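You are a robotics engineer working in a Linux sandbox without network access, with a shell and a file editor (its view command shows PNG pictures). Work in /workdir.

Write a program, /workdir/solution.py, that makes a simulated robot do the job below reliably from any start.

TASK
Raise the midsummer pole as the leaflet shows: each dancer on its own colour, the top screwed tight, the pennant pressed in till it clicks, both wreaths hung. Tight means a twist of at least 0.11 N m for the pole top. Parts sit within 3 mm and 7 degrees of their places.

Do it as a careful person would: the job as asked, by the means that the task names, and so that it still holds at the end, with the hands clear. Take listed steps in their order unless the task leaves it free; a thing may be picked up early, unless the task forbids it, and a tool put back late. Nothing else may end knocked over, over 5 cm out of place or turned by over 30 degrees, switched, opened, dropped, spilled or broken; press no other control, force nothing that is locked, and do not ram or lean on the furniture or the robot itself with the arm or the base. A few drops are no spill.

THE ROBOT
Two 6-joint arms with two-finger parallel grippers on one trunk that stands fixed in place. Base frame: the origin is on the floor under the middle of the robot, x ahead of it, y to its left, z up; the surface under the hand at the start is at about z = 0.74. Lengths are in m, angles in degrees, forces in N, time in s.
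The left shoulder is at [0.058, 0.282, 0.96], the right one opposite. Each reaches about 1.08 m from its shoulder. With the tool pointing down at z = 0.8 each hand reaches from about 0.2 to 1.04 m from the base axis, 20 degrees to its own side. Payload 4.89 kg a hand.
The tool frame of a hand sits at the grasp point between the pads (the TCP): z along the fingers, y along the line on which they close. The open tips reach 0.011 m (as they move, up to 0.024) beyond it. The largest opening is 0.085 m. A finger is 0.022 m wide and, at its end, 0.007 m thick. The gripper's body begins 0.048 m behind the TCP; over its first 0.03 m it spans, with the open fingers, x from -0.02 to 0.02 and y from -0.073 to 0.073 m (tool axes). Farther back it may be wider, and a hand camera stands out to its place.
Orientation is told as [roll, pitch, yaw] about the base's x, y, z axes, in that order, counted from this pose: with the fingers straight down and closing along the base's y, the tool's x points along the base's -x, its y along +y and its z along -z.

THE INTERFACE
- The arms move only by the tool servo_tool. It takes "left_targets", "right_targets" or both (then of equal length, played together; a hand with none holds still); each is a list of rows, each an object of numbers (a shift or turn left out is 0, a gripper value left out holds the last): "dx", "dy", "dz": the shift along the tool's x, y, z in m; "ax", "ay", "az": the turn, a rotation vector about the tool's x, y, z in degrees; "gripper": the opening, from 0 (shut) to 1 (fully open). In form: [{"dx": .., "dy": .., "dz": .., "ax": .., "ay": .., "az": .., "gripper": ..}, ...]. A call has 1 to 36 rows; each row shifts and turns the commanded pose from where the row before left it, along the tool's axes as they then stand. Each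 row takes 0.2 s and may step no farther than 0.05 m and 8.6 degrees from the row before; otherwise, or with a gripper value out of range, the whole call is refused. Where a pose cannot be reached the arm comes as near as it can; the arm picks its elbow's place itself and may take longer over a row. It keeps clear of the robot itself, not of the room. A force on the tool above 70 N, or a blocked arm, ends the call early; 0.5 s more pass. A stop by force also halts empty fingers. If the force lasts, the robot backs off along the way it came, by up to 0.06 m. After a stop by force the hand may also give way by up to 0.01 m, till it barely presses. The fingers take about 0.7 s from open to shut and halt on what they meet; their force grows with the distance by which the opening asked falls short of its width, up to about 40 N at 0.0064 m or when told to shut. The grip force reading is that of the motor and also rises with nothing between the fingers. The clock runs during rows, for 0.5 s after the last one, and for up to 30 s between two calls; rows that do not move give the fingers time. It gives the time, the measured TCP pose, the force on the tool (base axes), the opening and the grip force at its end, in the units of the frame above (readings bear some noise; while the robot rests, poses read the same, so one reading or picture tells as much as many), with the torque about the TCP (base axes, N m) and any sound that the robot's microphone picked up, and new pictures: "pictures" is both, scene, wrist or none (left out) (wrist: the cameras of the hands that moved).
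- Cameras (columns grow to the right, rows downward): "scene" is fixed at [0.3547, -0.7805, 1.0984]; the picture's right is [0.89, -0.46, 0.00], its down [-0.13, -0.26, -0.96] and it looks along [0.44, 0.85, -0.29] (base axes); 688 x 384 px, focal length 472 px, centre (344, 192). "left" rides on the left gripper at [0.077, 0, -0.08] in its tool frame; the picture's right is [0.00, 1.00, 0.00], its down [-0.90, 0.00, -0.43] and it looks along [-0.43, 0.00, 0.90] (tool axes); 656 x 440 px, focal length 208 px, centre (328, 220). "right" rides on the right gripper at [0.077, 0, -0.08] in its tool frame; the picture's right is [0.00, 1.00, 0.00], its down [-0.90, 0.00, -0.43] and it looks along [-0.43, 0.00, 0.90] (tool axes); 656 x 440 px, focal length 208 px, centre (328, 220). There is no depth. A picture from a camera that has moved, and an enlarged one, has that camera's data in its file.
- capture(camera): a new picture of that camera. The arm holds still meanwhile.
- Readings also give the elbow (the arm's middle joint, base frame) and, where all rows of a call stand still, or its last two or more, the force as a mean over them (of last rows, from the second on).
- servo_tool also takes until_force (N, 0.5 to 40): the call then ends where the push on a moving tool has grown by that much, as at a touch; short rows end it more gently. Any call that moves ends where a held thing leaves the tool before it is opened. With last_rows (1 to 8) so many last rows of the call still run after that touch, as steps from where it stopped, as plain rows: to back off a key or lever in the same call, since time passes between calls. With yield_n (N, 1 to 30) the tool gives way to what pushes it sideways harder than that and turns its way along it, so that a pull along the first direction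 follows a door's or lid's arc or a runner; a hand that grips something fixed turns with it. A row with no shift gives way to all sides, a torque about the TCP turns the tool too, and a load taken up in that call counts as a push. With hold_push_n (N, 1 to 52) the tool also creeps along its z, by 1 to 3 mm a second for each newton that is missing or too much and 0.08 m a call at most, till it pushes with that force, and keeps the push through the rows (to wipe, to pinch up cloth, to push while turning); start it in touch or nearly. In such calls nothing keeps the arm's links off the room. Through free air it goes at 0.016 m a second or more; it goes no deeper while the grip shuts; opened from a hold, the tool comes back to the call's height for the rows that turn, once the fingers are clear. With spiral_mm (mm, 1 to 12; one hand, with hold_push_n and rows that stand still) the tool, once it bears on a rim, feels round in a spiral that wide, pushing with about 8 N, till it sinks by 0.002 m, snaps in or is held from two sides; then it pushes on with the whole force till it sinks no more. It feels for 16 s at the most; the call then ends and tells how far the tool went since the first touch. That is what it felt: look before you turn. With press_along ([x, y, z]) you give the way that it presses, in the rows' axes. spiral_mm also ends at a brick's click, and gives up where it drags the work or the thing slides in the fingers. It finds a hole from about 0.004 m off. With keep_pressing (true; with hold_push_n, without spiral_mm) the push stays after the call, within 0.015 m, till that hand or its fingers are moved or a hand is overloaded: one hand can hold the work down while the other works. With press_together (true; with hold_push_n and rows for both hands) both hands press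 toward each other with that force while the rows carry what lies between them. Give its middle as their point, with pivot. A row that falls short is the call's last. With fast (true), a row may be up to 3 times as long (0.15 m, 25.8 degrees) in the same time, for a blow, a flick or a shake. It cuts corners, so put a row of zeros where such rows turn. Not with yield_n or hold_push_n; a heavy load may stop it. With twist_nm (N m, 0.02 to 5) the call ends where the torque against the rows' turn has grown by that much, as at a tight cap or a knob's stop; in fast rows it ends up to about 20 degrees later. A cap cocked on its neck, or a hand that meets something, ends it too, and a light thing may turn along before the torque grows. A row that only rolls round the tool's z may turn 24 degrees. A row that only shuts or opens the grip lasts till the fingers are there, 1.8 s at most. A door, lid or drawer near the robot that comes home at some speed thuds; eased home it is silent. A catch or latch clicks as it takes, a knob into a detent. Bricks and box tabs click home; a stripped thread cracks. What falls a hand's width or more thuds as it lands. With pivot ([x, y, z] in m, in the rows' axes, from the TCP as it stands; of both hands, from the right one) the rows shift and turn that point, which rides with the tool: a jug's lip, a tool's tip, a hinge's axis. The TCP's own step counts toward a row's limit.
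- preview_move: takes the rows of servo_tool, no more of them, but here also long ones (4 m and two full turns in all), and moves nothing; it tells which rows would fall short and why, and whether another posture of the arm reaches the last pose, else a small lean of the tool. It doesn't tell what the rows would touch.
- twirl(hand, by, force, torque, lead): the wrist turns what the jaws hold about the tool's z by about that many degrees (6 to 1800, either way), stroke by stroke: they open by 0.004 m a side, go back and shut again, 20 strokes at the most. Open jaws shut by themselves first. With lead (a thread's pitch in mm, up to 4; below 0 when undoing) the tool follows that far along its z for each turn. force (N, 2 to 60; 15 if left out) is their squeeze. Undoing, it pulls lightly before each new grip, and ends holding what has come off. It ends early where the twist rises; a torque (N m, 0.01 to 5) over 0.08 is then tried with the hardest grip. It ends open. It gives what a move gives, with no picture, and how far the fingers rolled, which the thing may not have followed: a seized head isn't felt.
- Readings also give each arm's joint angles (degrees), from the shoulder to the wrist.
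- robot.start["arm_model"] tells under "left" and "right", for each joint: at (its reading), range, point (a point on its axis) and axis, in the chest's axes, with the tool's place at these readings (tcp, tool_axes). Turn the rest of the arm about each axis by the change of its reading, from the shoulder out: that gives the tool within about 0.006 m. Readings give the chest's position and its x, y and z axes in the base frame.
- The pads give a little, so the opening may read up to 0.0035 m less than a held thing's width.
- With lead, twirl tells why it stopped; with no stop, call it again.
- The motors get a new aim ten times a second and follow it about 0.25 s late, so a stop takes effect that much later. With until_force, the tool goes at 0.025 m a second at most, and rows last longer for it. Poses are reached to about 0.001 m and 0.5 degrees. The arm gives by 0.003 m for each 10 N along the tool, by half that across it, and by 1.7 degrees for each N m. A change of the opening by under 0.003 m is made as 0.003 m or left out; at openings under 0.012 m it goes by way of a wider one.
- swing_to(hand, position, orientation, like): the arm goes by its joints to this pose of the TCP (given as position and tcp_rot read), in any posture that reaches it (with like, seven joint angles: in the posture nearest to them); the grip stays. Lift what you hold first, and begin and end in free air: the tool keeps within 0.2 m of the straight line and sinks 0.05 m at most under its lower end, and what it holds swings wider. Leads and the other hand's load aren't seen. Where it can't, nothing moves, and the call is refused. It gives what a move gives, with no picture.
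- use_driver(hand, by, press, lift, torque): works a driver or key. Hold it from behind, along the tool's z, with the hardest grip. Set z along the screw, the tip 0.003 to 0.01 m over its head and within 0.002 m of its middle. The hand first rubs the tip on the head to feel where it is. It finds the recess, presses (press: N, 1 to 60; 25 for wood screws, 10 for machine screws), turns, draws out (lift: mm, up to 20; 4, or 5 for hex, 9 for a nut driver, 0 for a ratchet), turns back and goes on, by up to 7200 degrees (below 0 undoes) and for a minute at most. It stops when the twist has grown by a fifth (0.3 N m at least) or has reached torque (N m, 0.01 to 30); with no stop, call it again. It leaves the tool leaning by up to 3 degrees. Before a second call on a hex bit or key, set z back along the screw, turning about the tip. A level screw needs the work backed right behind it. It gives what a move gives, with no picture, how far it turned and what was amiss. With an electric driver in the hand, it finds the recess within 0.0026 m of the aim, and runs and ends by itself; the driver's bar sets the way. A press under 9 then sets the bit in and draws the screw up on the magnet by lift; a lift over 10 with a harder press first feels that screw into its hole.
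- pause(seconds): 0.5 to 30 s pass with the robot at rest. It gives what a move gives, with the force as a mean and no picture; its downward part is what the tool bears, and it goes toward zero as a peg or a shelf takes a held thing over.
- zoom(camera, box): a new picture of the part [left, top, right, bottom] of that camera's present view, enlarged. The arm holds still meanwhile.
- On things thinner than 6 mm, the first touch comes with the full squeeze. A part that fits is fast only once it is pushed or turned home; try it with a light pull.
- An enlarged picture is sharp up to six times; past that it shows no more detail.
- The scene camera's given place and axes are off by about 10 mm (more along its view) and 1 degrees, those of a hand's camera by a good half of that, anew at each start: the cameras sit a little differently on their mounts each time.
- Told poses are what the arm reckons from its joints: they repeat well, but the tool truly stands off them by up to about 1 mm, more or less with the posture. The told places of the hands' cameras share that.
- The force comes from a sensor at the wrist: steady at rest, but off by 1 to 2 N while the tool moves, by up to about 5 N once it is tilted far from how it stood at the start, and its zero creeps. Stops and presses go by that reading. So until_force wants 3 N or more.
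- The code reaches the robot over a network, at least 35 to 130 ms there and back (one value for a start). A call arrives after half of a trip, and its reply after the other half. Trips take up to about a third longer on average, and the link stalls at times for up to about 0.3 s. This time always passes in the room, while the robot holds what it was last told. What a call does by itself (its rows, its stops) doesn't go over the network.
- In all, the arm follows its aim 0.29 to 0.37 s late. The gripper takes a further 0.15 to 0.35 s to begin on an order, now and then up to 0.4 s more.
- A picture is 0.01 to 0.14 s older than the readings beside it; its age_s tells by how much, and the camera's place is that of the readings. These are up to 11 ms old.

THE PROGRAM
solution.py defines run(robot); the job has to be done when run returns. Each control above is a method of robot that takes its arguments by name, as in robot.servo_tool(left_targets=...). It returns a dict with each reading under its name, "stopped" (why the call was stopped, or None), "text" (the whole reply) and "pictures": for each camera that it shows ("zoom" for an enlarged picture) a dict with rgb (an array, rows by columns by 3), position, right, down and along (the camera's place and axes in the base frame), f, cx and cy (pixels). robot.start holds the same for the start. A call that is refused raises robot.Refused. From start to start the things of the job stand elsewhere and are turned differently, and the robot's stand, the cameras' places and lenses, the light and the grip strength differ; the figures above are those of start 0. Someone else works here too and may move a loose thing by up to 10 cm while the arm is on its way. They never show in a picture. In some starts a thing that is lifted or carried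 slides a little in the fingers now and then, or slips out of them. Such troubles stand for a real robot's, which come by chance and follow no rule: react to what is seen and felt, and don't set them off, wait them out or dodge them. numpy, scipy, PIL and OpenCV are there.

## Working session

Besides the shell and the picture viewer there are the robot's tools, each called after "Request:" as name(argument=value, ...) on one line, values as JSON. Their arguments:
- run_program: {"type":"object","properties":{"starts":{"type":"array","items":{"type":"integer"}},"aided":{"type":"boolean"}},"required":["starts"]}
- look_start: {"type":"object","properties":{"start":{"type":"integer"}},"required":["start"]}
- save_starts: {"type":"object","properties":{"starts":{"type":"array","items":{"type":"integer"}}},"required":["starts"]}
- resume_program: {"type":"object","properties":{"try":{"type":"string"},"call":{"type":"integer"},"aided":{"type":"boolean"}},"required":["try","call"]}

Start 0 reads:
time: 0.0
left_position: [0.6533, 0.2778, 1.0138]
left_tcp_rot: [0.0, 0.0, 0.0]
left_wrist_force: [0.0, 0.0, 0.0]
left_moment: [0.0, 0.0, 0.0]
left_opening: 0.0852
left_gripper_force: 0.0
left_joint angles: [0.8, 16.3, 0.0, 90.2, 106.6, 90.0, 0.8]
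left_elbow: [0.179, 0.4112, 1.3679]
right_position: [0.6583, -0.3082, 1.0154]
right_tcp_rot: [0.0, 0.0, 0.1]
right_wrist_force: [0.0, 0.0, 0.0]
right_moment: [0.0, 0.0, 0.0]
right_opening: 0.0852
right_gripper_force: 0.0
right_joint angles: [-2.1, 16.1, 0.0, 90.3, 106.4, 90.0, -2.2]
right_elbow: [0.1781, -0.417, 1.3677]
chest position: [0.0, -0.0001, 0.9601]
chest axes: [[1.0, 0.0, 0.0], [0.0, 1.0, 0.0], [0.0, 0.0, 1.0]]
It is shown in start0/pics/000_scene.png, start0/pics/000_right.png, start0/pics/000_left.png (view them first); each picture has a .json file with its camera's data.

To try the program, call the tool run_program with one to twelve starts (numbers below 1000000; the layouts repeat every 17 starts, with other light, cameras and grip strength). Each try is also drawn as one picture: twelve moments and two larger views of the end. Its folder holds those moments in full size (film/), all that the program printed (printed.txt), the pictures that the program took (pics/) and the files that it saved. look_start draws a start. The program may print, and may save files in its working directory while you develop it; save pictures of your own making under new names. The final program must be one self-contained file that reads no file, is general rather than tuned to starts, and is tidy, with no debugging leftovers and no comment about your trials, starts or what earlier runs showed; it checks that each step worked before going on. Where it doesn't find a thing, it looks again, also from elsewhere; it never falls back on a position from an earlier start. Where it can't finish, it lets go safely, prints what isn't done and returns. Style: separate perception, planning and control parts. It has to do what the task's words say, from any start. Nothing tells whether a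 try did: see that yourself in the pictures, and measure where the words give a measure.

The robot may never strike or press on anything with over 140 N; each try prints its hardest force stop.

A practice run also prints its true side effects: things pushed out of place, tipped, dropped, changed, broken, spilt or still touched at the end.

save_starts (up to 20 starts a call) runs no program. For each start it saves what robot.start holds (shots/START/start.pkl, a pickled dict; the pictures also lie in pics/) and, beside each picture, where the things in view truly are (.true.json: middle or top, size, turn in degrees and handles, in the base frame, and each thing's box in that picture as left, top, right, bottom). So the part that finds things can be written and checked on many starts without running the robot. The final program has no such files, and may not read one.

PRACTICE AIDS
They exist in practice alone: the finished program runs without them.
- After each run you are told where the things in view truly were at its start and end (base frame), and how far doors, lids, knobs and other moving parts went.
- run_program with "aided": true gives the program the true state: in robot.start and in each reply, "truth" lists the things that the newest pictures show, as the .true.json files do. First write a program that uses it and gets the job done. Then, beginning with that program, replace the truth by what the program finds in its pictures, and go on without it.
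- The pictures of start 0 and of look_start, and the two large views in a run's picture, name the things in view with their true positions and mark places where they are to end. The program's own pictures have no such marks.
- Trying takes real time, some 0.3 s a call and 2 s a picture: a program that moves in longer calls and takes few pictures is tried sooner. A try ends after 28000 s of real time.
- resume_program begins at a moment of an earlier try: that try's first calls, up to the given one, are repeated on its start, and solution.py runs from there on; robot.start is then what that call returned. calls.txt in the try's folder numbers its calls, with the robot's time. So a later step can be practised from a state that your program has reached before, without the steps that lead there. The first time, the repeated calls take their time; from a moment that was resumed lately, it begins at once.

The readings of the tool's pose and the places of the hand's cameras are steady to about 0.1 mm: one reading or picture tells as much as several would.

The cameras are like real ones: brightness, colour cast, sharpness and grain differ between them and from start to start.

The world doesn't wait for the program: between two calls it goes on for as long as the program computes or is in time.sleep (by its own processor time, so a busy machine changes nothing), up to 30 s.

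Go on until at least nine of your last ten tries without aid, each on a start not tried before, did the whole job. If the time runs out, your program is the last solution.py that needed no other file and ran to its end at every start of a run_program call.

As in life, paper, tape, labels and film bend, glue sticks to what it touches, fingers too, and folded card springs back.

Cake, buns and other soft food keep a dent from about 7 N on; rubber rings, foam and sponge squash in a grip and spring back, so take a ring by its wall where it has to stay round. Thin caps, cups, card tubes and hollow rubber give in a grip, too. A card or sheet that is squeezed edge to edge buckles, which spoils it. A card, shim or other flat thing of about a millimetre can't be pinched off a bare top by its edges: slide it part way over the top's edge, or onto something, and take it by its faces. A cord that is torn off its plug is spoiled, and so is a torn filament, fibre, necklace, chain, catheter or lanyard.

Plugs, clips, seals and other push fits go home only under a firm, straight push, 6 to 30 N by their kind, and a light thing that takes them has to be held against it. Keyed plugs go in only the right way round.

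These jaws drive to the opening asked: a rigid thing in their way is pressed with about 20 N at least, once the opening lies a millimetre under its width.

```bash
cd /workdir; ls -laR . | head -50; cat start0/pics/*.json; nproc; free -g; python3 -V
```

```text
.:
total 16
drwxr-xr-x  4 agent agent 4096 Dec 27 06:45 .
drwxr-xr-x 22 root  root  4096 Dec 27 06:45 ..
drwxr-xr-x  2 agent agent 4096 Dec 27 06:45 pics
drwxr-xr-x  3 agent agent 4096 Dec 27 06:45 start0

./pics:
total 8
drwxr-xr-x 2 agent agent 4096 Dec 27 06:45 .
drwxr-xr-x 4 agent agent 4096 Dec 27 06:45 ..

./start0:
total 12
drwxr-xr-x 3 agent agent 4096 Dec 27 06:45 .
drwxr-xr-x 4 agent agent 4096 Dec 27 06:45 ..
drwxr-xr-x 2 agent agent 4096 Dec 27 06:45 pics

./start0/pics:
total 1288
drwxr-xr-x 2 agent agent   4096 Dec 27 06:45 .
drwxr-xr-x 3 agent agent   4096 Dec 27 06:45 ..
-rw-r--r-- 1 agent agent    194 Jan  1  1970 000_left.json
-rw-r--r-- 1 agent agent 440173 Jan  1  1970 000_left.png
-rw-r--r-- 1 agent agent    198 Jan  1  1970 000_right.json
-rw-r--r-- 1 agent agent 389318 Jan  1  1970 000_right.png
-rw-r--r-- 1 agent agent    199 Jan  1  1970 000_scene.json
-rw-r--r-- 1 agent agent 460175 Jan  1  1970 000_scene.png
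{"position": [0.5773, 0.2778, 1.0925], "right": [-0.0011, 1.0, -0.0006], "down": [0.9036, 0.0013, 0.4283], "along": [0.4283, -0.0, -0.9036], "f": 207.5, "cx": 328.0, "cy": 220.0, "age_s": 0.125}{"position": [0.5822, -0.3083, 1.0959], "right": [-0.0016, 1.0, -0.0009], "down": [0.9034, 0.0018, 0.4287], "along": [0.4287, -0.0001, -0.9034], "f": 207.5, "cx": 328.0, "cy": 220.0, "age_s": 0.133}{"position": [0.3547, -0.7805, 1.0984], "right": [0.8896, -0.4568, 0.0], "down": [-0.1318, -0.2568, -0.9574], "along": [0.4373, 0.8517, -0.2886], "f": 472.5, "cx": 344.0, "cy": 192.0, "age_s": 0.126}2
               total        used        free      shared  buff/cache   available
Mem:               3           0           3           0           0           3
Swap:              0           0           0
Python 3.13.15
```

View /workdir/start0/pics/000_scene.png

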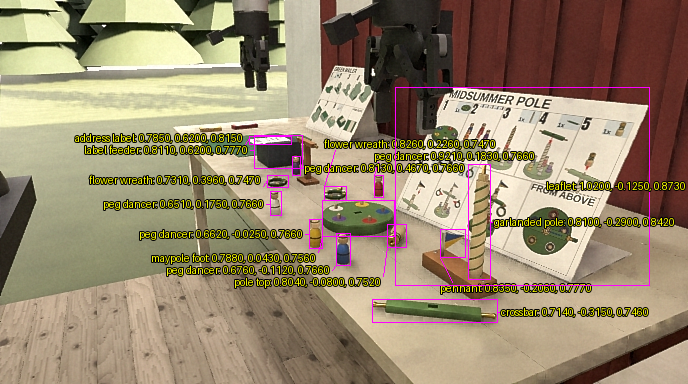

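View /workdir/start0/pics/000_right.png

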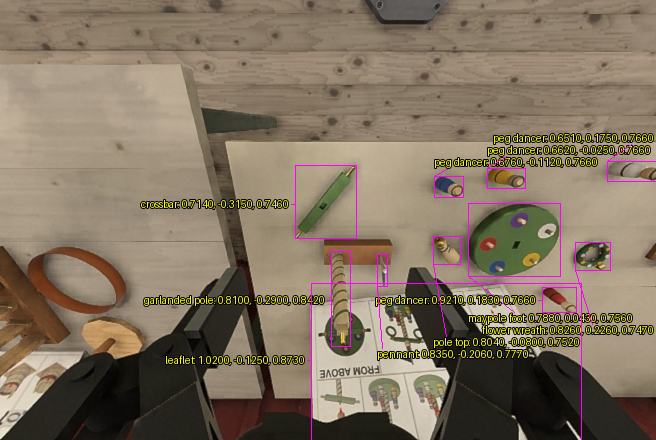

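View /workdir/start0/pics/000_left.png

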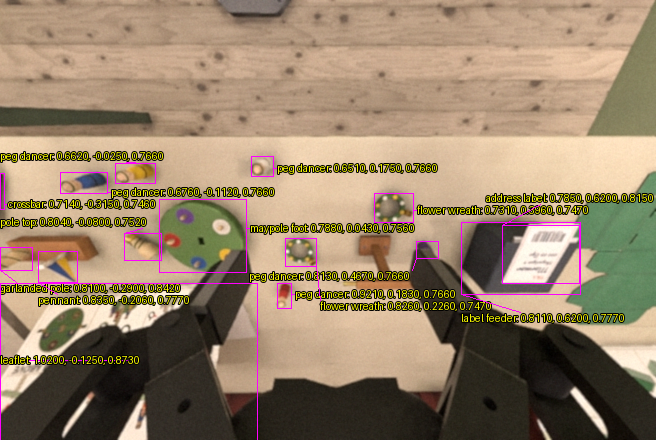

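Request:
save_starts(starts=[0,1,2,3,4,5,6,7,8,9,10,11,12,13,14,15,16])

```text
shots/0: start.pkl, pics/000_scene.true.json, pics/000_right.true.json, pics/000_left.true.json
shots/1: start.pkl, pics/000_scene.true.json, pics/000_right.true.json, pics/000_left.true.json
shots/2: start.pkl, pics/000_scene.true.json, pics/000_right.true.json, pics/000_left.true.json
shots/3: start.pkl, pics/000_scene.true.json, pics/000_right.true.json, pics/000_left.true.json
shots/4: start.pkl, pics/000_scene.true.json, pics/000_right.true.json, pics/000_left.true.json
shots/5: start.pkl, pics/000_scene.true.json, pics/000_right.true.json, pics/000_left.true.json
shots/6: start.pkl, pics/000_scene.true.json, pics/000_right.true.json, pics/000_left.true.json
shots/7: start.pkl, pics/000_scene.true.json, pics/000_right.true.json, pics/000_left.true.json
shots/8: start.pkl, pics/000_scene.true.json, pics/000_right.true.json, pics/000_left.true.json
shots/9: start.pkl, pics/000_scene.true.json, pics/000_right.true.json, pics/000_left.true.json
shots/10: start.pkl, pics/000_scene.true.json, pics/000_right.true.json, pics/000_left.true.json
shots/11: start.pkl, pics/000_scene.true.json, pics/000_right.true.json, pics/000_left.true.json
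shots/12: start.pkl, pics/000_scene.true.json, pics/000_right.true.json, pics/000_left.true.json
shots/13: start.pkl, pics/000_scene.true.json, pics/000_right.true.json, pics/000_left.true.json
shots/14: start.pkl, pics/000_scene.true.json, pics/000_right.true.json, pics/000_left.true.json
shots/15: start.pkl, pics/000_scene.true.json, pics/000_right.true.json, pics/000_left.true.json
shots/16: start.pkl, pics/000_scene.true.json, pics/000_right.true.json, pics/000_left.true.json
```

```bash
cd /workdir; ls shots/0 shots/0/pics; cat shots/0/pics/000_scene.true.json; echo; python3 -c "
import pickle
d=pickle.load(open('shots/0/start.pkl','rb'))
for k,v in d.items():
    if k!='pictures': print(k,v)
for k,v in d['pictures'].items(): print(k,{a:(b if a!='rgb' else b.shape) for a,b in v.items()})
"; pip list 2>/dev/null
```

```text
shots/0:
pics
start.pkl

shots/0/pics:
000_left.json
000_left.png
000_left.true.json
000_right.json
000_right.png
000_right.true.json
000_scene.json
000_scene.png
000_scene.true.json
{"time_s": 0.0, "things": [{"name": "maypole foot", "centre": [0.788, 0.043, 0.756], "size": [0.15, 0.15, 0.032], "yaw": 178.0, "tilt": 0, "foot_top_z": [0.74, 0.772], "box": [322, 200, 394, 236]}, {"name": "peg dancer", "centre": [0.921, 0.183, 0.766], "size": [0.024, 0.024, 0.052], "yaw": -146.0, "tilt": 0, "foot_top_z": [0.74, 0.792], "box": [374, 175, 383, 197]}, {"name": "peg dancer", "centre": [0.676, -0.112, 0.766], "size": [0.024, 0.024, 0.052], "yaw": -149.0, "tilt": 0, "foot_top_z": [0.74, 0.792], "box": [336, 233, 350, 265]}, {"name": "peg dancer", "centre": [0.662, -0.025, 0.766], "size": [0.024, 0.024, 0.052], "yaw": -141.0, "tilt": 0, "foot_top_z": [0.74, 0.792], "box": [309, 219, 322, 248]}, {"name": "peg dancer", "centre": [0.651, 0.175, 0.766], "size":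 [0.024, 0.024, 0.052], "yaw": -129.0, "tilt": 0, "foot_top_z": [0.74, 0.792], "box": [270, 191, 281, 215]}, {"name": "peg dancer", "centre": [0.813, 0.467, 0.766], "size": [0.024, 0.024, 0.052], "yaw": 96.0, "tilt": 0, "foot_top_z": [0.74, 0.792], "box": [292, 156, 300, 175]}, {"name": "garlanded pole", "centre": [0.81, -0.29, 0.842], "size": [0.021, 0.021, 0.191], "yaw": -90.0, "tilt": 0, "foot_top_z": [0.747, 0.938], "box": [468, 164, 490, 279]}, {"name": "crossbar", "centre": [0.714, -0.315, 0.746], "size": [0.17, 0.02, 0.012], "yaw": 142.0, "tilt": 0, "foot_top_z": [0.74, 0.752], "box": [372, 299, 497, 322]}, {"name": "flower wreath", "centre": [0.731, 0.396, 0.747], "size": [0.06, 0.018, 0.074], "yaw": 165.0, "tilt": 86, "foot_top_z": [0.736, 0.759], "box": [267, 175, 288, 187]}, {"name": "flower wreath", "centre": [0.826, 0.226, 0.747], "size": [0.06, 0.018, 0.074], "yaw": 134.0, "tilt": 86, "foot_top_z": [0.736, 0.759], "box": [324, 186, 346, 200]}, {"name": "pole top", "centre": [0.804, -0.08, 0.752], "size": [0.026, 0.026, 0.055], "yaw": -138.0, "tilt": 94, "foot_top_z": [0.738, 0.767], "box": [387, 224, 406, 247]}, {"name": "pennant", "centre": [0.835, -0.206, 0.777], "size": [0.055, 0.006, 0.063], "yaw": 10.0, "tilt": 2, "foot_top_z": [0.744, 0.809], "box": [440, 229, 465, 257]}, {"name": "address label", "centre": [0.785, 0.62, 0.815], "size": [0.076, 0.114, 0.0], "yaw": -90.0, "tilt": 0, "foot_top_z": [0.814, 0.816], "box": [249, 136, 291, 144]}, {"name": "leaflet", "centre": [1.02, -0.125, 0.873], "size": [0.42, 0.193, 0.265], "yaw": -82.0, "tilt": 0, "foot_top_z": [0.74, 1.005], "box": [395, 87, 649, 285]}, {"name": "label feeder", "centre": [0.811, 0.62, 0.777], "size": [0.12, 0.118, 0.075], "yaw": -90.0, "tilt": 0, "foot_top_z": [0.74, 0.815], "box": [254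, 135, 302, 168]}]}
stopped None
text time: 0.0
left_position: [0.6533, 0.2778, 1.0138]
left_tcp_rot: [0.0, 0.0, 0.0]
left_wrist_force: [0.0, 0.0, 0.0]
left_moment: [0.0, 0.0, 0.0]
left_opening: 0.0852
left_gripper_force: 0.0
left_joint angles: [0.8, 16.3, 0.0, 90.2, 106.6, 90.0, 0.8]
left_elbow: [0.179, 0.4112, 1.3679]
right_position: [0.6583, -0.3082, 1.0154]
right_tcp_rot: [0.0, 0.0, 0.1]
right_wrist_force: [0.0, 0.0, 0.0]
right_moment: [0.0, 0.0, 0.0]
right_opening: 0.0852
right_gripper_force: 0.0
right_joint angles: [-2.1, 16.1, 0.0, 90.3, 106.4, 90.0, -2.2]
right_elbow: [0.1781, -0.417, 1.3677]
chest position: [0.0, -0.0001, 0.9601]
chest axes: [[1.0, 0.0, 0.0], [0.0, 1.0, 0.0], [0.0, 0.0, 1.0]]
time 0.0
left_position [0.6533, 0.2778, 1.0138]
left_tcp_rot [0.0, 0.0, 0.0]
left_wrist_force [0.0, 0.0, 0.0]
left_moment [0.0, 0.0, 0.0]
left_opening 0.0852
left_gripper_force 0.0
left_joint angles [0.8, 16.3, 0.0, 90.2, 106.6, 90.0, 0.8]
left_elbow [0.179, 0.4112, 1.3679]
right_position [0.6583, -0.3082, 1.0154]
right_tcp_rot [0.0, 0.0, 0.1]
right_wrist_force [0.0, 0.0, 0.0]
right_moment [0.0, 0.0, 0.0]
right_opening 0.0852
right_gripper_force 0.0
right_joint angles [-2.1, 16.1, 0.0, 90.3, 106.4, 90.0, -2.2]
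right_elbow [0.1781, -0.417, 1.3677]
chest position [0.0, -0.0001, 0.9601]
chest axes [[1.0, 0.0, 0.0], [0.0, 1.0, 0.0], [0.0, 0.0, 1.0]]
arm_model {'left': {'at': [0.8, 16.34, 0.0, 90.24, 106.58, 89.97, 0.82], 'range': [[-170.0, 170.0], [-95.0, 112.0], [0.0, 0.0], [2.0, 164.0], [-66.0, 273.0], [-170.0, 170.0], [-175.0, 175.0]], 'point': [[0.06, 0.42, 0.0], [0.0581, 0.282, 0.0], [0.0581, 0.282, 0.0], [0.1795, 0.4113, 0.4078], [0.5551, 0.4061, 0.2959], [0.5534, 0.2791, 0.2959], [0.6533, 0.2777, 0.1959]], 'axis': [[0.0, 0.0, -1.0], [0.0139, 0.9999, 0.0], [0.0, 0.0, 0.0], [0.0139, 0.9999, 0.0], [-0.0139, -0.9999, 0.0], [0.9999, -0.0139, -0.0001], [0.0001, 0.0006, 1.0]], 'slides': [False, False, False, False, False, False, False], 'tcp': [0.6533, 0.2776, 0.0539], 'tool_axes': [[-1.0, -0.0004, 0.0001], [-0.0004, 1.0, -0.0006], [-0.0001, -0.0006, -1.0]]}, 'right': {'at': [-2.12, 16.11, 0.0, 90.32, 106.42, 90.04, -2.17], 'range': [[-170.0, 170.0], [-95.0, 112.0], [0.0, 0.0], [2.0, 164.0], [-66.0, 273.0], [-170.0, 170.0], [-175.0, 175.0]], 'point': [[0.06, -0.42, 0.0], [0.0651, -0.2821, 0.0], [0.0651, -0.2821, 0.0], [0.1781, -0.4174, 0.4083], [0.5538, -0.4313, 0.2975], [0.5585, -0.3044, 0.2975], [0.6585, -0.3082, 0.1975]], 'axis': [[0.0, 0.0, 1.0], [0.037, 0.9993, 0.0], [0.0, 0.0, 0.0], [0.037, 0.9993, 0.0], [-0.037, -0.9993, 0.0], [-0.9993, 0.037, 0.0001], [-0.0001, -0.0007, -1.0]], 'slides': [False, False, False, False, False, False, False], 'tcp': [0.6584, -0.3082, 0.0554], 'tool_axes': [[-1.0, -0.0009, 0.0001], [-0.0009, 1.0, -0.0007], [-0.0001, -0.0007, -1.0]]}}
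scene {'position': array([ 0.3547, -0.7805,  1.0984]), 'right': array([ 0.8896, -0.4568,  0.    ]), 'down': array([-0.1318, -0.2568, -0.9574]), 'along': array([ 0.4373,  0.8517, -0.2886]), 'f': 472.5, 'cx': 344.0, 'cy': 192.0, 'age_s': 0.126, 'rgb': (384, 688, 3)}
right {'position': array([ 0.5822, -0.3083,  1.0959]), 'right': array([-1.6e-03,  1.0e+00, -9.0e-04]), 'down': array([0.9034, 0.0018, 0.4287]), 'along': array([ 4.287e-01, -1.000e-04, -9.034e-01]), 'f': 207.5, 'cx': 328.0, 'cy': 220.0, 'age_s': 0.133, 'rgb': (440, 656, 3)}
left {'position': array([0.5773, 0.2778, 1.0925]), 'right': array([-1.1e-03,  1.0e+00, -6.0e-04]), 'down': array([0.9036, 0.0013, 0.4283]), 'along': array([ 0.4283, -0.    , -0.9036]), 'f': 207.5, 'cx': 328.0, 'cy': 220.0, 'age_s': 0.125, 'rgb': (440, 656, 3)}
```

```bash
cd /workdir; mkdir -p tmp; cat > truth.py <<'E'
import json,glob,pickle
def things(s):
    out={}
    for c in ('scene','left','right'):
        for t in json.load(open(f'shots/{s}/pics/000_{c}.true.json'))['things']:
            out[(t['name'],tuple(t['centre']))]=t
    return list(out.values())
if __name__=='__main__':
    for s in range(17):
        d=pickle.load(open(f'shots/{s}/start.pkl','rb'))
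        print('==',s,d['left_position'],d['right_position'],d['chest position'],d['pictures']['scene']['position'],d['pictures']['scene']['f'],d['pictures']['left']['f'])
        for t in sorted(things(s),key=lambda t:t['name']):
            print('  ',t['name'],t['centre'],t['size'],t['yaw'],t['tilt'],t['foot_top_z'], {k:v for k,v in t.items() if k not in ('name','centre','size','yaw','tilt','foot_top_z','box')} or '')
E
python3 truth.py | head -90; python3 -c "
import numpy,scipy,cv2,PIL;print(numpy.__version__,scipy.__version__,cv2.__version__,PIL.__version__)"; python3 -c "import matplotlib" ; python3 -c "import torch"; python3 -c "import sklearn"; which gcc g++ cc
python3 -c "
from PIL import Image
ims=[Image.open(f'shots/{s}/pics/000_scene.png') for s in range(1,10)]
W=Image.new('RGB',(688*3,384*3))
for i,m in enumerate(ims): W.paste(m,(688*(i%3),384*(i//3)))
W.save('tmp/m.png')"
```

```text
== 0 [0.6533, 0.2778, 1.0138] [0.6583, -0.3082, 1.0154] [0.0, -0.0001, 0.9601] [ 0.3547 -0.7805  1.0984] 472.5 207.5
   address label [0.785, 0.62, 0.815] [0.076, 0.114, 0.0] -90.0 0 [0.814, 0.816] 
   crossbar [0.714, -0.315, 0.746] [0.17, 0.02, 0.012] 142.0 0 [0.74, 0.752] 
   flower wreath [0.731, 0.396, 0.747] [0.06, 0.018, 0.074] 165.0 86 [0.736, 0.759] 
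   flower wreath [0.826, 0.226, 0.747] [0.06, 0.018, 0.074] 134.0 86 [0.736, 0.759] 
   garlanded pole [0.81, -0.29, 0.842] [0.021, 0.021, 0.191] -90.0 0 [0.747, 0.938] 
   label feeder [0.811, 0.62, 0.777] [0.12, 0.118, 0.075] -90.0 0 [0.74, 0.815] 
   leaflet [1.02, -0.125, 0.873] [0.42, 0.193, 0.265] -82.0 0 [0.74, 1.005] 
   maypole foot [0.788, 0.043, 0.756] [0.15, 0.15, 0.032] 178.0 0 [0.74, 0.772] 
   peg dancer [0.921, 0.183, 0.766] [0.024, 0.024, 0.052] -146.0 0 [0.74, 0.792] 
   peg dancer [0.676, -0.112, 0.766] [0.024, 0.024, 0.052] -149.0 0 [0.74, 0.792] 
   peg dancer [0.662, -0.025, 0.766] [0.024, 0.024, 0.052] -141.0 0 [0.74, 0.792] 
   peg dancer [0.651, 0.175, 0.766] [0.024, 0.024, 0.052] -129.0 0 [0.74, 0.792] 
   peg dancer [0.813, 0.467, 0.766] [0.024, 0.024, 0.052] 96.0 0 [0.74, 0.792] 
   pennant [0.835, -0.206, 0.777] [0.055, 0.006, 0.063] 10.0 2 [0.744, 0.809] 
   pole top [0.804, -0.08, 0.752] [0.026, 0.026, 0.055] -138.0 94 [0.738, 0.767] 
== 1 [0.5478, 0.4101, 1.0354] [0.5533, -0.0911, 1.0323] [-0.0, -0.0001, 0.9601] [0.6222 0.9923 1.407 ] 349.6 207.5
   address label [0.785, 0.72, 0.815] [0.076, 0.114, 0.0] -90.0 0 [0.814, 0.816] 
   crossbar [0.715, 0.009, 0.746] [0.17, 0.02, 0.012] -119.0 0 [0.74, 0.752] 
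   flower wreath [0.678, 0.613, 0.747] [0.06, 0.018, 0.074] -170.0 86 [0.736, 0.759] 
   flower wreath [0.862, 0.589, 0.747] [0.06, 0.018, 0.074] -54.0 86 [0.736, 0.759] 
   garlanded pole [0.81, -0.19, 0.842] [0.021, 0.021, 0.191] -90.0 0 [0.747, 0.938] 
   maypole foot [0.885, 0.141, 0.756] [0.15, 0.15, 0.032] -146.0 0 [0.74, 0.772] 
   peg dancer [0.714, 0.183, 0.766] [0.024, 0.024, 0.052] 116.0 0 [0.74, 0.792] 
   peg dancer [0.714, 0.329, 0.766] [0.024, 0.024, 0.052] 60.0 0 [0.74, 0.792] 
   peg dancer [0.888, 0.303, 0.766] [0.024, 0.024, 0.052] -59.0 0 [0.74, 0.792] 
   peg dancer [0.655, 0.361, 0.766] [0.024, 0.024, 0.052] 90.0 0 [0.74, 0.792] 
   peg dancer [0.787, 0.396, 0.766] [0.024, 0.024, 0.052] -56.0 0 [0.74, 0.792] 
   pennant [0.835, -0.106, 0.777] [0.055, 0.006, 0.063] 10.0 2 [0.744, 0.809] 
   pole top [0.912, -0.022, 0.752] [0.026, 0.026, 0.055] 149.0 94 [0.738, 0.767] 
== 2 [0.5585, 0.2586, 1.0487] [0.6255, -0.1546, 1.0659] [0.0, -0.0001, 0.96] [ 0.8099 -0.6768  1.4597] 472.2 207.5
   crossbar [0.708, -0.186, 0.746] [0.17, 0.02, 0.012] -53.0 0 [0.74, 0.752] 
   flower wreath [0.668, 0.392, 0.747] [0.06, 0.018, 0.074] 33.0 86 [0.736, 0.759] 
   flower wreath [0.793, 0.337, 0.747] [0.06, 0.018, 0.074] -115.0 86 [0.736, 0.759] 
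   garlanded pole [0.81, -0.24, 0.842] [0.021, 0.021, 0.191] -90.0 0 [0.747, 0.938] 
   maypole foot [0.881, 0.104, 0.756] [0.15, 0.15, 0.032] 149.0 0 [0.74, 0.772] 
   peg dancer [0.917, 0.302, 0.766] [0.024, 0.024, 0.052] 43.0 0 [0.74, 0.792] 
   peg dancer [0.665, 0.475, 0.766] [0.024, 0.024, 0.052] -153.0 0 [0.74, 0.792] 
   peg dancer [0.764, 0.244, 0.766] [0.024, 0.024, 0.052] 74.0 0 [0.74, 0.792] 
   peg dancer [0.877, 0.38, 0.766] [0.024, 0.024, 0.052] -81.0 0 [0.74, 0.792] 
   peg dancer [0.714, 0.253, 0.766] [0.024, 0.024, 0.052] -20.0 0 [0.74, 0.792] 
   pennant [0.835, -0.156, 0.777] [0.055, 0.006, 0.063] 10.0 2 [0.744, 0.809] 
   pole top [0.669, 0.065, 0.752] [0.026, 0.026, 0.055] 2.0 94 [0.738, 0.767] 
== 3 [0.617, 0.3451, 1.0502] [0.5757, -0.2565, 1.0712] [-0.0001, 0.0001, 0.96] [ 0.5939 -0.7156  1.3321] 522.0 207.5
   address label [0.785, 0.62, 0.815] [0.076, 0.114, 0.0] -90.0 0 [0.814, 0.816] 
   crossbar [0.732, -0.065, 0.746] [0.17, 0.02, 0.012] 96.0 0 [0.74, 0.752] 
   flower wreath [0.81, 0.203, 0.747] [0.06, 0.018, 0.074] 4.0 86 [0.736, 0.759] 
   flower wreath [0.665, 0.23, 0.747] [0.06, 0.018, 0.074] -101.0 86 [0.736, 0.759] 
   garlanded pole [0.81, -0.29, 0.842] [0.021, 0.021, 0.191] -90.0 0 [0.747, 0.938] 
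   label feeder [0.811, 0.62, 0.777] [0.12, 0.118, 0.075] -90.0 0 [0.74, 0.815] 
   maypole foot [0.869, -0.044, 0.756] [0.15, 0.15, 0.032] 123.0 0 [0.74, 0.772] 
   peg dancer [0.984, 0.206, 0.766] [0.024, 0.024, 0.052] 156.0 0 [0.74, 0.792] 
   peg dancer [0.663, -0.055, 0.766] [0.024, 0.024, 0.052] -124.0 0 [0.74, 0.792] 
   peg dancer [0.898, 0.237, 0.766] [0.024, 0.024, 0.052] 164.0 0 [0.74, 0.792] 
   peg dancer [0.873, 0.106, 0.766] [0.024, 0.024, 0.052] -130.0 0 [0.74, 0.792] 
   peg dancer [0.986, 0.143, 0.766] [0.024, 0.024, 0.052] 175.0 0 [0.74, 0.792] 
   pennant [0.835, -0.206, 0.777] [0.055, 0.006, 0.063] 10.0 2 [0.744, 0.809] 
   pole top [0.923, -0.278, 0.752] [0.026, 0.026, 0.055] -20.0 94 [0.738, 0.767] 
== 4 [0.5747, 0.1974, 1.0822] [0.6031, -0.3669, 1.0712] [-0.0002, -0.0001, 0.96] [ 5.7560e-01 -1.1000e-03  1.8219e+00] 413.9 207.5
   crossbar [0.697, -0.255, 0.746] [0.17, 0.02, 0.012] -97.0 0 [0.74, 0.752] 
   flower wreath [0.965, 0.239, 0.747] [0.06, 0.018, 0.074] -94.0 86 [0.736, 0.759] 
   flower wreath [0.67, 0.008, 0.747] [0.06, 0.018, 0.074] -94.0 86 [0.736, 0.759] 
   garlanded pole [0.81, -0.34, 0.842] [0.021, 0.021, 0.191] -90.0 0 [0.747, 0.938] 
   maypole foot [0.9, -0.036, 0.756] [0.15, 0.15, 0.032] 128.0 0 [0.74, 0.772] 
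   peg dancer [0.792, -0.198, 0.766] [0.024, 0.024, 0.052] 117.0 0 [0.74, 0.792] 
   peg dancer [0.813, 0.112, 0.766] [0.024, 0.024, 0.052] -83.0 0 [0.74, 0.792] 
   peg dancer [0.75, 0.003, 0.766] [0.024, 0.024, 0.052] 134.0 0 [0.74, 0.792] 
   peg dancer [0.726, -0.13, 0.766] [0.024, 0.024, 0.052] 4.0 0 [0.74, 0.792] 
   peg dancer [0.791, 0.213, 0.766] [0.024, 0.024, 0.052] -37.0 0 [0.74, 0.792] 
   pennant [0.835, -0.256, 0.777] [0.055, 0.006, 0.063] 10.0 2 [0.744, 0.809] 
   pole top [0.877, -0.377, 0.752] [0.026, 0.026, 0.055] 46.0 94 [0.738, 0.767] 
== 5 [0.6148, 0.2738, 1.0246] [0.6184, -0.212, 1.0654] [0.0001, -0.0001, 0.9601] [0.4994 0.2983 1.8131] 403.3 207.5
   address label [0.785, 0.62, 0.815] [0.076, 0.114, 0.0] -90.0 0 [0.814, 0.816] 
   crossbar [0.81, -0.389, 0.746] [0.17, 0.02, 0.012] -14.0 0 [0.74, 0.752] 
   flower wreath [0.762, 0.502, 0.747] [0.06, 0.018, 0.074] -100.0 86 [0.736, 0.759] 
   flower wreath [0.832, -0.036, 0.747] [0.06, 0.018, 0.074] 178.0 86 [0.736, 0.759] 
   garlanded pole [0.81, -0.29, 0.842] [0.021, 0.021, 0.191] -90.0 0 [0.747, 0.938] 
   maypole foot [0.721, 0.093, 0.756] [0.15, 0.15, 0.032] -88.0 0 [0.74, 0.772] 
   peg dancer [0.945, 0.422, 0.766] [0.024, 0.024, 0.052] -80.0 0 [0.74, 0.792] 
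   peg dancer [0.939, 0.34, 0.766] [0.024, 0.024, 0.052] -169.0 0 [0.74, 0.792] 
   peg dancer [1.009, 0.253, 0.766] [0.024, 0.024, 0.052] 142.0 0 [0.74, 0.792] 
   peg dancer [0.927, 0.235, 0.766] [0.024, 0.024, 0.052] -64.0 0 [0.74, 0.792] 
   peg dancer [0.874, 0.174, 0.766] [0.024, 0.024, 0.052] 24.0 0 [0.74, 0.792] 
   pennant [0.835, -0.206, 0.777] [0.055, 0.006, 0.063] 10.0 2 [0.744, 0.809] 
   pole top [0.688, -0.201, 0.752] [0.026, 0.026, 0.055] 10.0 94 [0.738, 0.767] 
== 6 [0.5085, 0.3323, 1.0282] [0.6249, -0.2384, 1.0692] [0.0, 0.0, 0.9601] [0.4675 1.0935 1.5803] 527.5 207.5
   crossbar [0.776, 0.167, 0.746] [0.17, 0.02, 0.012] 162.0 0 [0.74, 0.752] 
   flower wreath [0.66, 0.271, 0.747] [0.06, 0.018, 0.074] 122.0 86 [0.736, 0.759] 
   flower wreath [0.957, 0.262, 0.747] [0.06, 0.018, 0.074] 169.0 86 [0.736, 0.759] 
   garlanded pole [0.81, -0.19, 0.842] [0.021, 0.021, 0.191] -90.0 0 [0.747, 0.938] 
2.3.5 1.16.1 4.12.0 12.3.0Traceback (most recent call last):
  File "/workdir/truth.py", line 11, in <module>
    print('==',s,d['left_position'],d['right_position'],d['chest position'],d['pictures']['scene']['position'],d['pictures']['scene']['f'],d['pictures']['left']['f'])
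    ~~~~~^^^^^^^^^^^^^^^^^^^^^^^^^^^^^^^^^^^^^^^^^^^^^^^^^^^^^^^^^^^^^^^^^^^^^^^^^^^^^^^^^^^^^^^^^^^^^^^^^^^^^^^^^^^^^^^^^^^^^^^^^^^^^^^^^^^^^^^^^^^^^^^^^^^^^^^^^^^^^
BrokenPipeError: [Errno 32] Broken pipe
Traceback (most recent call last):
  File "<string>", line 1, in <module>
    import matplotlib
ModuleNotFoundError: No module named 'matplotlib'
Traceback (most recent call last):
  File "<string>", line 1, in <module>
    import torch
ModuleNotFoundError: No module named 'torch'
Traceback (most recent call last):
  File "<string>", line 1, in <module>
    import sklearn
ModuleNotFoundError: No module named 'sklearn'
which: no gcc in (/usr/local/sbin:/usr/local/bin:/usr/sbin:/usr/bin:/sbin:/bin)
which: no g++ in (/usr/local/sbin:/usr/local/bin:/usr/sbin:/usr/bin:/sbin:/bin)
which: no cc in (/usr/local/sbin:/usr/local/bin:/usr/sbin:/usr/bin:/sbin:/bin)
```

View /workdir/tmp/m.png

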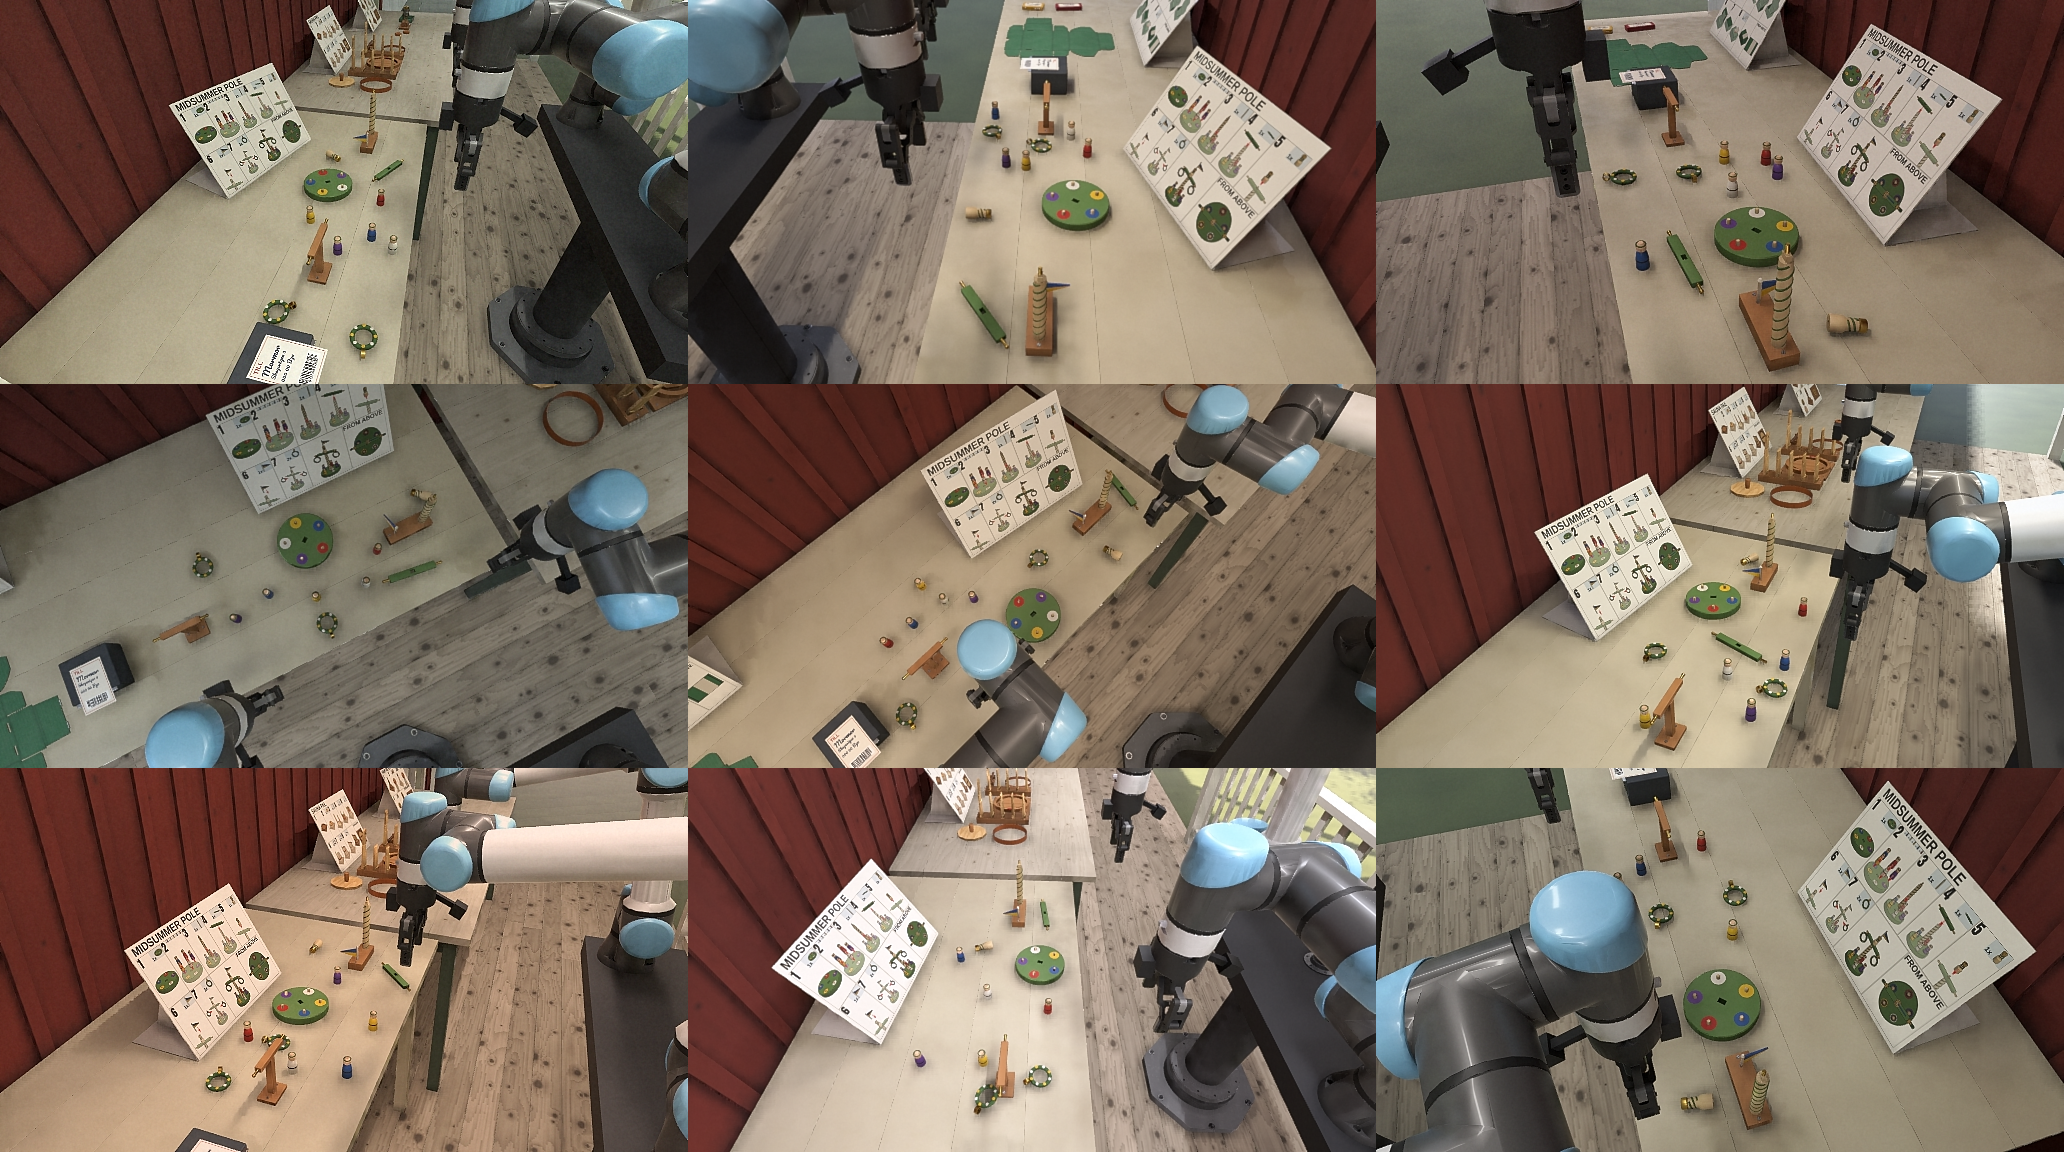

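```bash
cd /workdir; python3 - <<'E'
from truth import *
for s in range(17):
    d=pickle.load(open(f'shots/{s}/start.pkl','rb'))
    T=things(s)
    def g(n): return [(t['centre'][:2],t['yaw']) for t in T if t['name']==n]
    print(s,'foot',g('maypole foot'),'pole',g('garlanded pole'),'bar',g('crossbar'),'top',g('pole top'),'leaf',g('leaflet'))
    print('    wr',g('flower wreath'),'d',[a for a,b in g('peg dancer')], set(t['name'] for t in T)-{'maypole foot','garlanded pole','crossbar','pole top','leaflet','flower wreath','peg dancer','pennant'})
E
cat > solution.py <<'E'
import numpy as np
from PIL import Image
def run(robot):
    for i,b in enumerate([[395,85,655,290],[435,85,550,170],[530,95,655,180],[395,150,510,240],[500,170,630,270],[415,160,505,305],[365,285,505,335],[300,180,410,270],[260,130,350,200]]):
        r=robot.zoom(camera='scene',box=b)
        print(r['pictures']['zoom']['rgb'].shape, {k:v for k,v in r['pictures']['zoom'].items() if k!='rgb'})
    print(r['text'])
    print([a for a in dir(robot) if not a.startswith('_')])
E
```

```text
0 foot [([0.788, 0.043], 178.0)] pole [([0.81, -0.29], -90.0)] bar [([0.714, -0.315], 142.0)] top [([0.804, -0.08], -138.0)] leaf [([1.02, -0.125], -82.0)]
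    wr [([0.731, 0.396], 165.0), ([0.826, 0.226], 134.0)] d [[0.921, 0.183], [0.676, -0.112], [0.662, -0.025], [0.651, 0.175], [0.813, 0.467]] {'label feeder', 'address label'}
1 foot [([0.885, 0.141], -146.0)] pole [([0.81, -0.19], -90.0)] bar [([0.715, 0.009], -119.0)] top [([0.912, -0.022], 149.0)] leaf []
    wr [([0.678, 0.613], -170.0), ([0.862, 0.589], -54.0)] d [[0.714, 0.183], [0.714, 0.329], [0.888, 0.303], [0.655, 0.361], [0.787, 0.396]] {'address label'}
2 foot [([0.881, 0.104], 149.0)] pole [([0.81, -0.24], -90.0)] bar [([0.708, -0.186], -53.0)] top [([0.669, 0.065], 2.0)] leaf []
    wr [([0.668, 0.392], 33.0), ([0.793, 0.337], -115.0)] d [[0.917, 0.302], [0.665, 0.475], [0.764, 0.244], [0.877, 0.38], [0.714, 0.253]] set()
3 foot [([0.869, -0.044], 123.0)] pole [([0.81, -0.29], -90.0)] bar [([0.732, -0.065], 96.0)] top [([0.923, -0.278], -20.0)] leaf []
    wr [([0.81, 0.203], 4.0), ([0.665, 0.23], -101.0)] d [[0.984, 0.206], [0.663, -0.055], [0.898, 0.237], [0.873, 0.106], [0.986, 0.143]] {'label feeder', 'address label'}
4 foot [([0.9, -0.036], 128.0)] pole [([0.81, -0.34], -90.0)] bar [([0.697, -0.255], -97.0)] top [([0.877, -0.377], 46.0)] leaf []
    wr [([0.965, 0.239], -94.0), ([0.67, 0.008], -94.0)] d [[0.792, -0.198], [0.813, 0.112], [0.75, 0.003], [0.726, -0.13], [0.791, 0.213]] set()
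5 foot [([0.721, 0.093], -88.0)] pole [([0.81, -0.29], -90.0)] bar [([0.81, -0.389], -14.0)] top [([0.688, -0.201], 10.0)] leaf []
    wr [([0.762, 0.502], -100.0), ([0.832, -0.036], 178.0)] d [[0.945, 0.422], [0.939, 0.34], [1.009, 0.253], [0.927, 0.235], [0.874, 0.174]] {'address label'}
6 foot [([0.903, 0.016], 21.0)] pole [([0.81, -0.19], -90.0)] bar [([0.776, 0.167], 162.0)] top [([0.882, -0.222], 56.0)] leaf []
    wr [([0.66, 0.271], 122.0), ([0.957, 0.262], 169.0)] d [[0.666, -0.028], [0.654, 0.19], [0.872, 0.461], [0.766, 0.269], [0.678, 0.363]] set()
7 foot [([0.882, 0.055], -38.0)] pole [([0.81, -0.29], -90.0)] bar [([0.684, -0.186], -46.0)] top [([0.968, -0.262], 88.0)] leaf []
    wr [([0.938, 0.375], 25.0), ([0.878, 0.213], 96.0)] d [[0.949, 0.22], [0.679, 0.259], [0.675, 0.073], [0.799, 0.288], [0.835, -0.102]] set()
8 foot [([0.733, -0.007], -19.0)] pole [([0.81, -0.29], -90.0)] bar [([0.72, -0.255], 97.0)] top [([0.914, -0.075], 19.0)] leaf []
    wr [([0.852, 0.408], 152.0), ([0.734, 0.351], 116.0)] d [[0.71, 0.157], [0.979, -0.025], [0.868, 0.315], [0.88, 0.116], [1.019, 0.322]] {'address label'}
9 foot [([0.816, 0.025], 135.0)] pole [([0.81, -0.19], -90.0)] bar [([0.655, 0.015], -100.0)] top [([0.719, -0.147], 168.0)] leaf []
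    wr [([0.927, 0.293], 178.0), ([0.751, 0.276], -25.0)] d [[0.897, 0.46], [0.739, 0.422], [0.887, 0.182], [0.682, 0.381], [0.665, 0.19]] set()
10 foot [([0.86, 0.005], 18.0)] pole [([0.81, -0.29], -90.0)] bar [([0.808, -0.126], 173.0)] top [([0.669, -0.08], -171.0)] leaf []
    wr [([0.897, 0.325], -2.0), ([0.693, 0.12], 122.0)] d [[0.863, 0.159], [0.834, 0.273], [0.784, 0.129], [0.686, 0.309], [0.756, 0.308]] {'label feeder', 'address label'}
11 foot [([0.79, 0.082], 175.0)] pole [([0.81, -0.24], -90.0)] bar [([0.888, -0.067], -10.0)] top [([0.954, -0.164], 109.0)] leaf []
    wr [([0.986, 0.439], -58.0), ([0.829, 0.265], -103.0)] d [[0.724, 0.302], [0.661, 0.183], [0.72, 0.209], [0.654, 0.47], [0.753, 0.35]] {'address label'}
12 foot [([0.878, 0.05], 145.0)] pole [([0.81, -0.19], -90.0)] bar [([0.666, -0.182], -104.0)] top [([0.95, -0.292], -176.0)] leaf []
    wr [([0.805, 0.577], -61.0), ([0.711, 0.109], 115.0)] d [[0.783, 0.25], [0.685, 0.014], [0.644, 0.2], [0.843, 0.268], [0.818, 0.201]] {'address label'}
13 foot [([0.715, 0.059], -176.0)] pole [([0.81, -0.29], -90.0)] bar [([0.864, -0.131], 11.0)] top [([0.704, -0.38], -136.0)] leaf []
    wr [([0.849, 0.206], 116.0), ([0.925, 0.361], -125.0)] d [[0.666, 0.321], [0.838, 0.286], [0.742, 0.251], [0.664, 0.175], [0.84, 0.064]] set()
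14 foot [([0.845, -0.11], -2.0)] pole [([0.81, -0.39], -90.0)] bar [([0.65, -0.329], 86.0)] top [([0.743, -0.269], -73.0)] leaf []
    wr [([0.715, 0.13], 105.0), ([0.869, 0.394], 57.0)] d [[0.897, 0.188], [1.04, 0.001], [0.728, 0.26], [0.748, 0.308], [0.679, -0.036]] set()
15 foot [([0.897, -0.054], -167.0)] pole [([0.81, -0.29], -90.0)] bar [([0.972, -0.291], -97.0)] top [([0.722, -0.343], 83.0)] leaf []
    wr [([0.977, 0.144], -18.0), ([0.788, 0.482], 167.0)] d [[0.658, -0.096], [0.775, -0.106], [0.802, 0.143], [0.895, 0.388], [0.665, 0.202]] {'label feeder', 'address label'}
16 foot [([0.83, -0.128], -16.0)] pole [([0.81, -0.34], -90.0)] bar [([0.711, -0.176], -91.0)] top [([0.888, -0.351], 176.0)] leaf []
    wr [([0.817, 0.204], 156.0), ([0.987, 0.318], 173.0)] d [[0.649, -0.137], [0.836, 0.021], [0.761, 0.073], [0.786, 0.404], [0.934, 0.023]] set()
```

Request:
run_program(starts=[0], aided=true)

```text
start 0: the program ran to its end; ended at 1 s after 9 calls; force stops 0; side effects: none; picture: runs/002_start0/film.png
truly, at the start (base frame, m): maypole foot middle [0.788, 0.043, 0.756], turned 178.0 degrees; peg dancer middle [0.921, 0.183, 0.766], turned -146.0 degrees; peg dancer middle [0.676, -0.112, 0.766], turned -149.0 degrees; peg dancer middle [0.662, -0.025, 0.766], turned -141.0 degrees; peg dancer middle [0.651, 0.175, 0.766], turned -129.0 degrees; peg dancer middle [0.813, 0.467, 0.766], turned 96.0 degrees; garlanded pole middle [0.81, -0.29, 0.842], turned -90.0 degrees; crossbar middle [0.714, -0.315, 0.746], turned 142.0 degrees; flower wreath middle [0.731, 0.396, 0.747], turned 165.0 degrees; flower wreath middle [0.826, 0.226, 0.747], turned 134.0 degrees; pole top middle [0.804, -0.08, 0.752], turned -138.0 degrees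; pennant middle [0.835, -0.206, 0.777], turned 10.0 degrees; address label middle [0.785, 0.62, 0.815], turned -90.0 degrees; leaflet middle [1.02, -0.125, 0.873], turned -82.0 degrees; label feeder middle [0.811, 0.62, 0.777], turned -90.0 degrees
truly, at the end (base frame, m): maypole foot middle [0.788, 0.043, 0.756], turned 178.0 degrees; peg dancer middle [0.921, 0.183, 0.766], turned -146.0 degrees; peg dancer middle [0.676, -0.112, 0.766], turned -149.0 degrees; peg dancer middle [0.662, -0.025, 0.766], turned -141.0 degrees; peg dancer middle [0.651, 0.175, 0.766], turned -129.0 degrees; peg dancer middle [0.813, 0.467, 0.766], turned 96.0 degrees; garlanded pole middle [0.81, -0.29, 0.842], turned -90.0 degrees; crossbar middle [0.714, -0.315, 0.746], turned 142.0 degrees; flower wreath middle [0.731, 0.396, 0.747], turned 165.0 degrees; flower wreath middle [0.826, 0.226, 0.747], turned 134.0 degrees; pole top middle [0.804, -0.08, 0.752], turned -138.0 degrees; pennant middle [0.835, -0.206, 0.777], turned 10.0 degrees; address label middle [0.785, 0.62, 0.815], turned -90.0 degrees; leaflet middle [1.02, -0.125, 0.873], turned -82.0 degrees; label feeder middle [0.811, 0.62, 0.777], turned -90.0 degrees
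(384, 688, 3) {'position': array([ 0.3547, -0.7805,  1.0984]), 'right': array([ 0.8896, -0.4568,  0.    ]), 'down': array([-0.1318, -0.2568, -0.9574]), 'along': array([ 0.4373,  0.8517, -0.2886]), 'f': 885.1, 'cx': 43.6, 'cy': 200.4, 'age_s': 0.14}
(384, 688, 3) {'position': array([ 0.3547, -0.7805,  1.0984]), 'right': array([ 0.8896, -0.4568,  0.    ]), 'down': array([-0.1318, -0.2568, -0.9574]), 'along': array([ 0.4373,  0.8517, -0.2886]), 'f': 2134.7, 'cx': -326.9, 'cy': 483.4, 'age_s': 0.123}
(384, 688, 3) {'position': array([ 0.3547, -0.7805,  1.0984]), 'right': array([ 0.8896, -0.4568,  0.    ]), 'down': array([-0.1318, -0.2568, -0.9574]), 'along': array([ 0.4373,  0.8517, -0.2886]), 'f': 2134.7, 'cx': -778.6, 'cy': 438.2, 'age_s': 0.137}
(384, 688, 3) {'position': array([ 0.3547, -0.7805,  1.0984]), 'right': array([ 0.8896, -0.4568,  0.    ]), 'down': array([-0.1318, -0.2568, -0.9574]), 'along': array([ 0.4373,  0.8517, -0.2886]), 'f': 2016.1, 'cx': -118.9, 'cy': 179.2, 'age_s': 0.14}
(384, 688, 3) {'position': array([ 0.3547, -0.7805,  1.0984]), 'right': array([ 0.8896, -0.4568,  0.    ]), 'down': array([-0.1318, -0.2568, -0.9574]), 'along': array([ 0.4373,  0.8517, -0.2886]), 'f': 1814.5, 'cx': -504.6, 'cy': 84.5, 'age_s': 0.11}
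(384, 688, 3) {'position': array([ 0.3547, -0.7805,  1.0984]), 'right': array([ 0.8896, -0.4568,  0.    ]), 'down': array([-0.1318, -0.2568, -0.9574]), 'along': array([ 0.4373,  0.8517, -0.2886]), 'f': 1251.4, 'cx': 36.8, 'cy': 84.7, 'age_s': 0.137}
(384, 688, 3) {'position': array([ 0.3547, -0.7805,  1.0984]), 'right': array([ 0.8896, -0.4568,  0.    ]), 'down': array([-0.1318, -0.2568, -0.9574]), 'along': array([ 0.4373,  0.8517, -0.2886]), 'f': 2322.2, 'cx': -103.2, 'cy': -387.9, 'age_s': 0.141}
(384, 688, 3) {'position': array([ 0.3547, -0.7805,  1.0984]), 'right': array([ 0.8896, -0.4568,  0.    ]), 'down': array([-0.1318, -0.2568, -0.9574]), 'along': array([ 0.4373,  0.8517, -0.2886]), 'f': 2016.1, 'cx': 297.1, 'cy': 51.2, 'age_s': 0.111}
(384, 688, 3) {'position': array([ 0.3547, -0.7805,  1.0984]), 'right': array([ 0.8896, -0.4568,  0.    ]), 'down': array([-0.1318, -0.2568, -0.9574]), 'along': array([ 0.4373,  0.8517, -0.2886]), 'f': 2592.2, 'cx': 557.9, 'cy': 340.1, 'age_s': 0.137}
5.49 times; it has an f, cx and cy of its own
['Refused', 'start']
```

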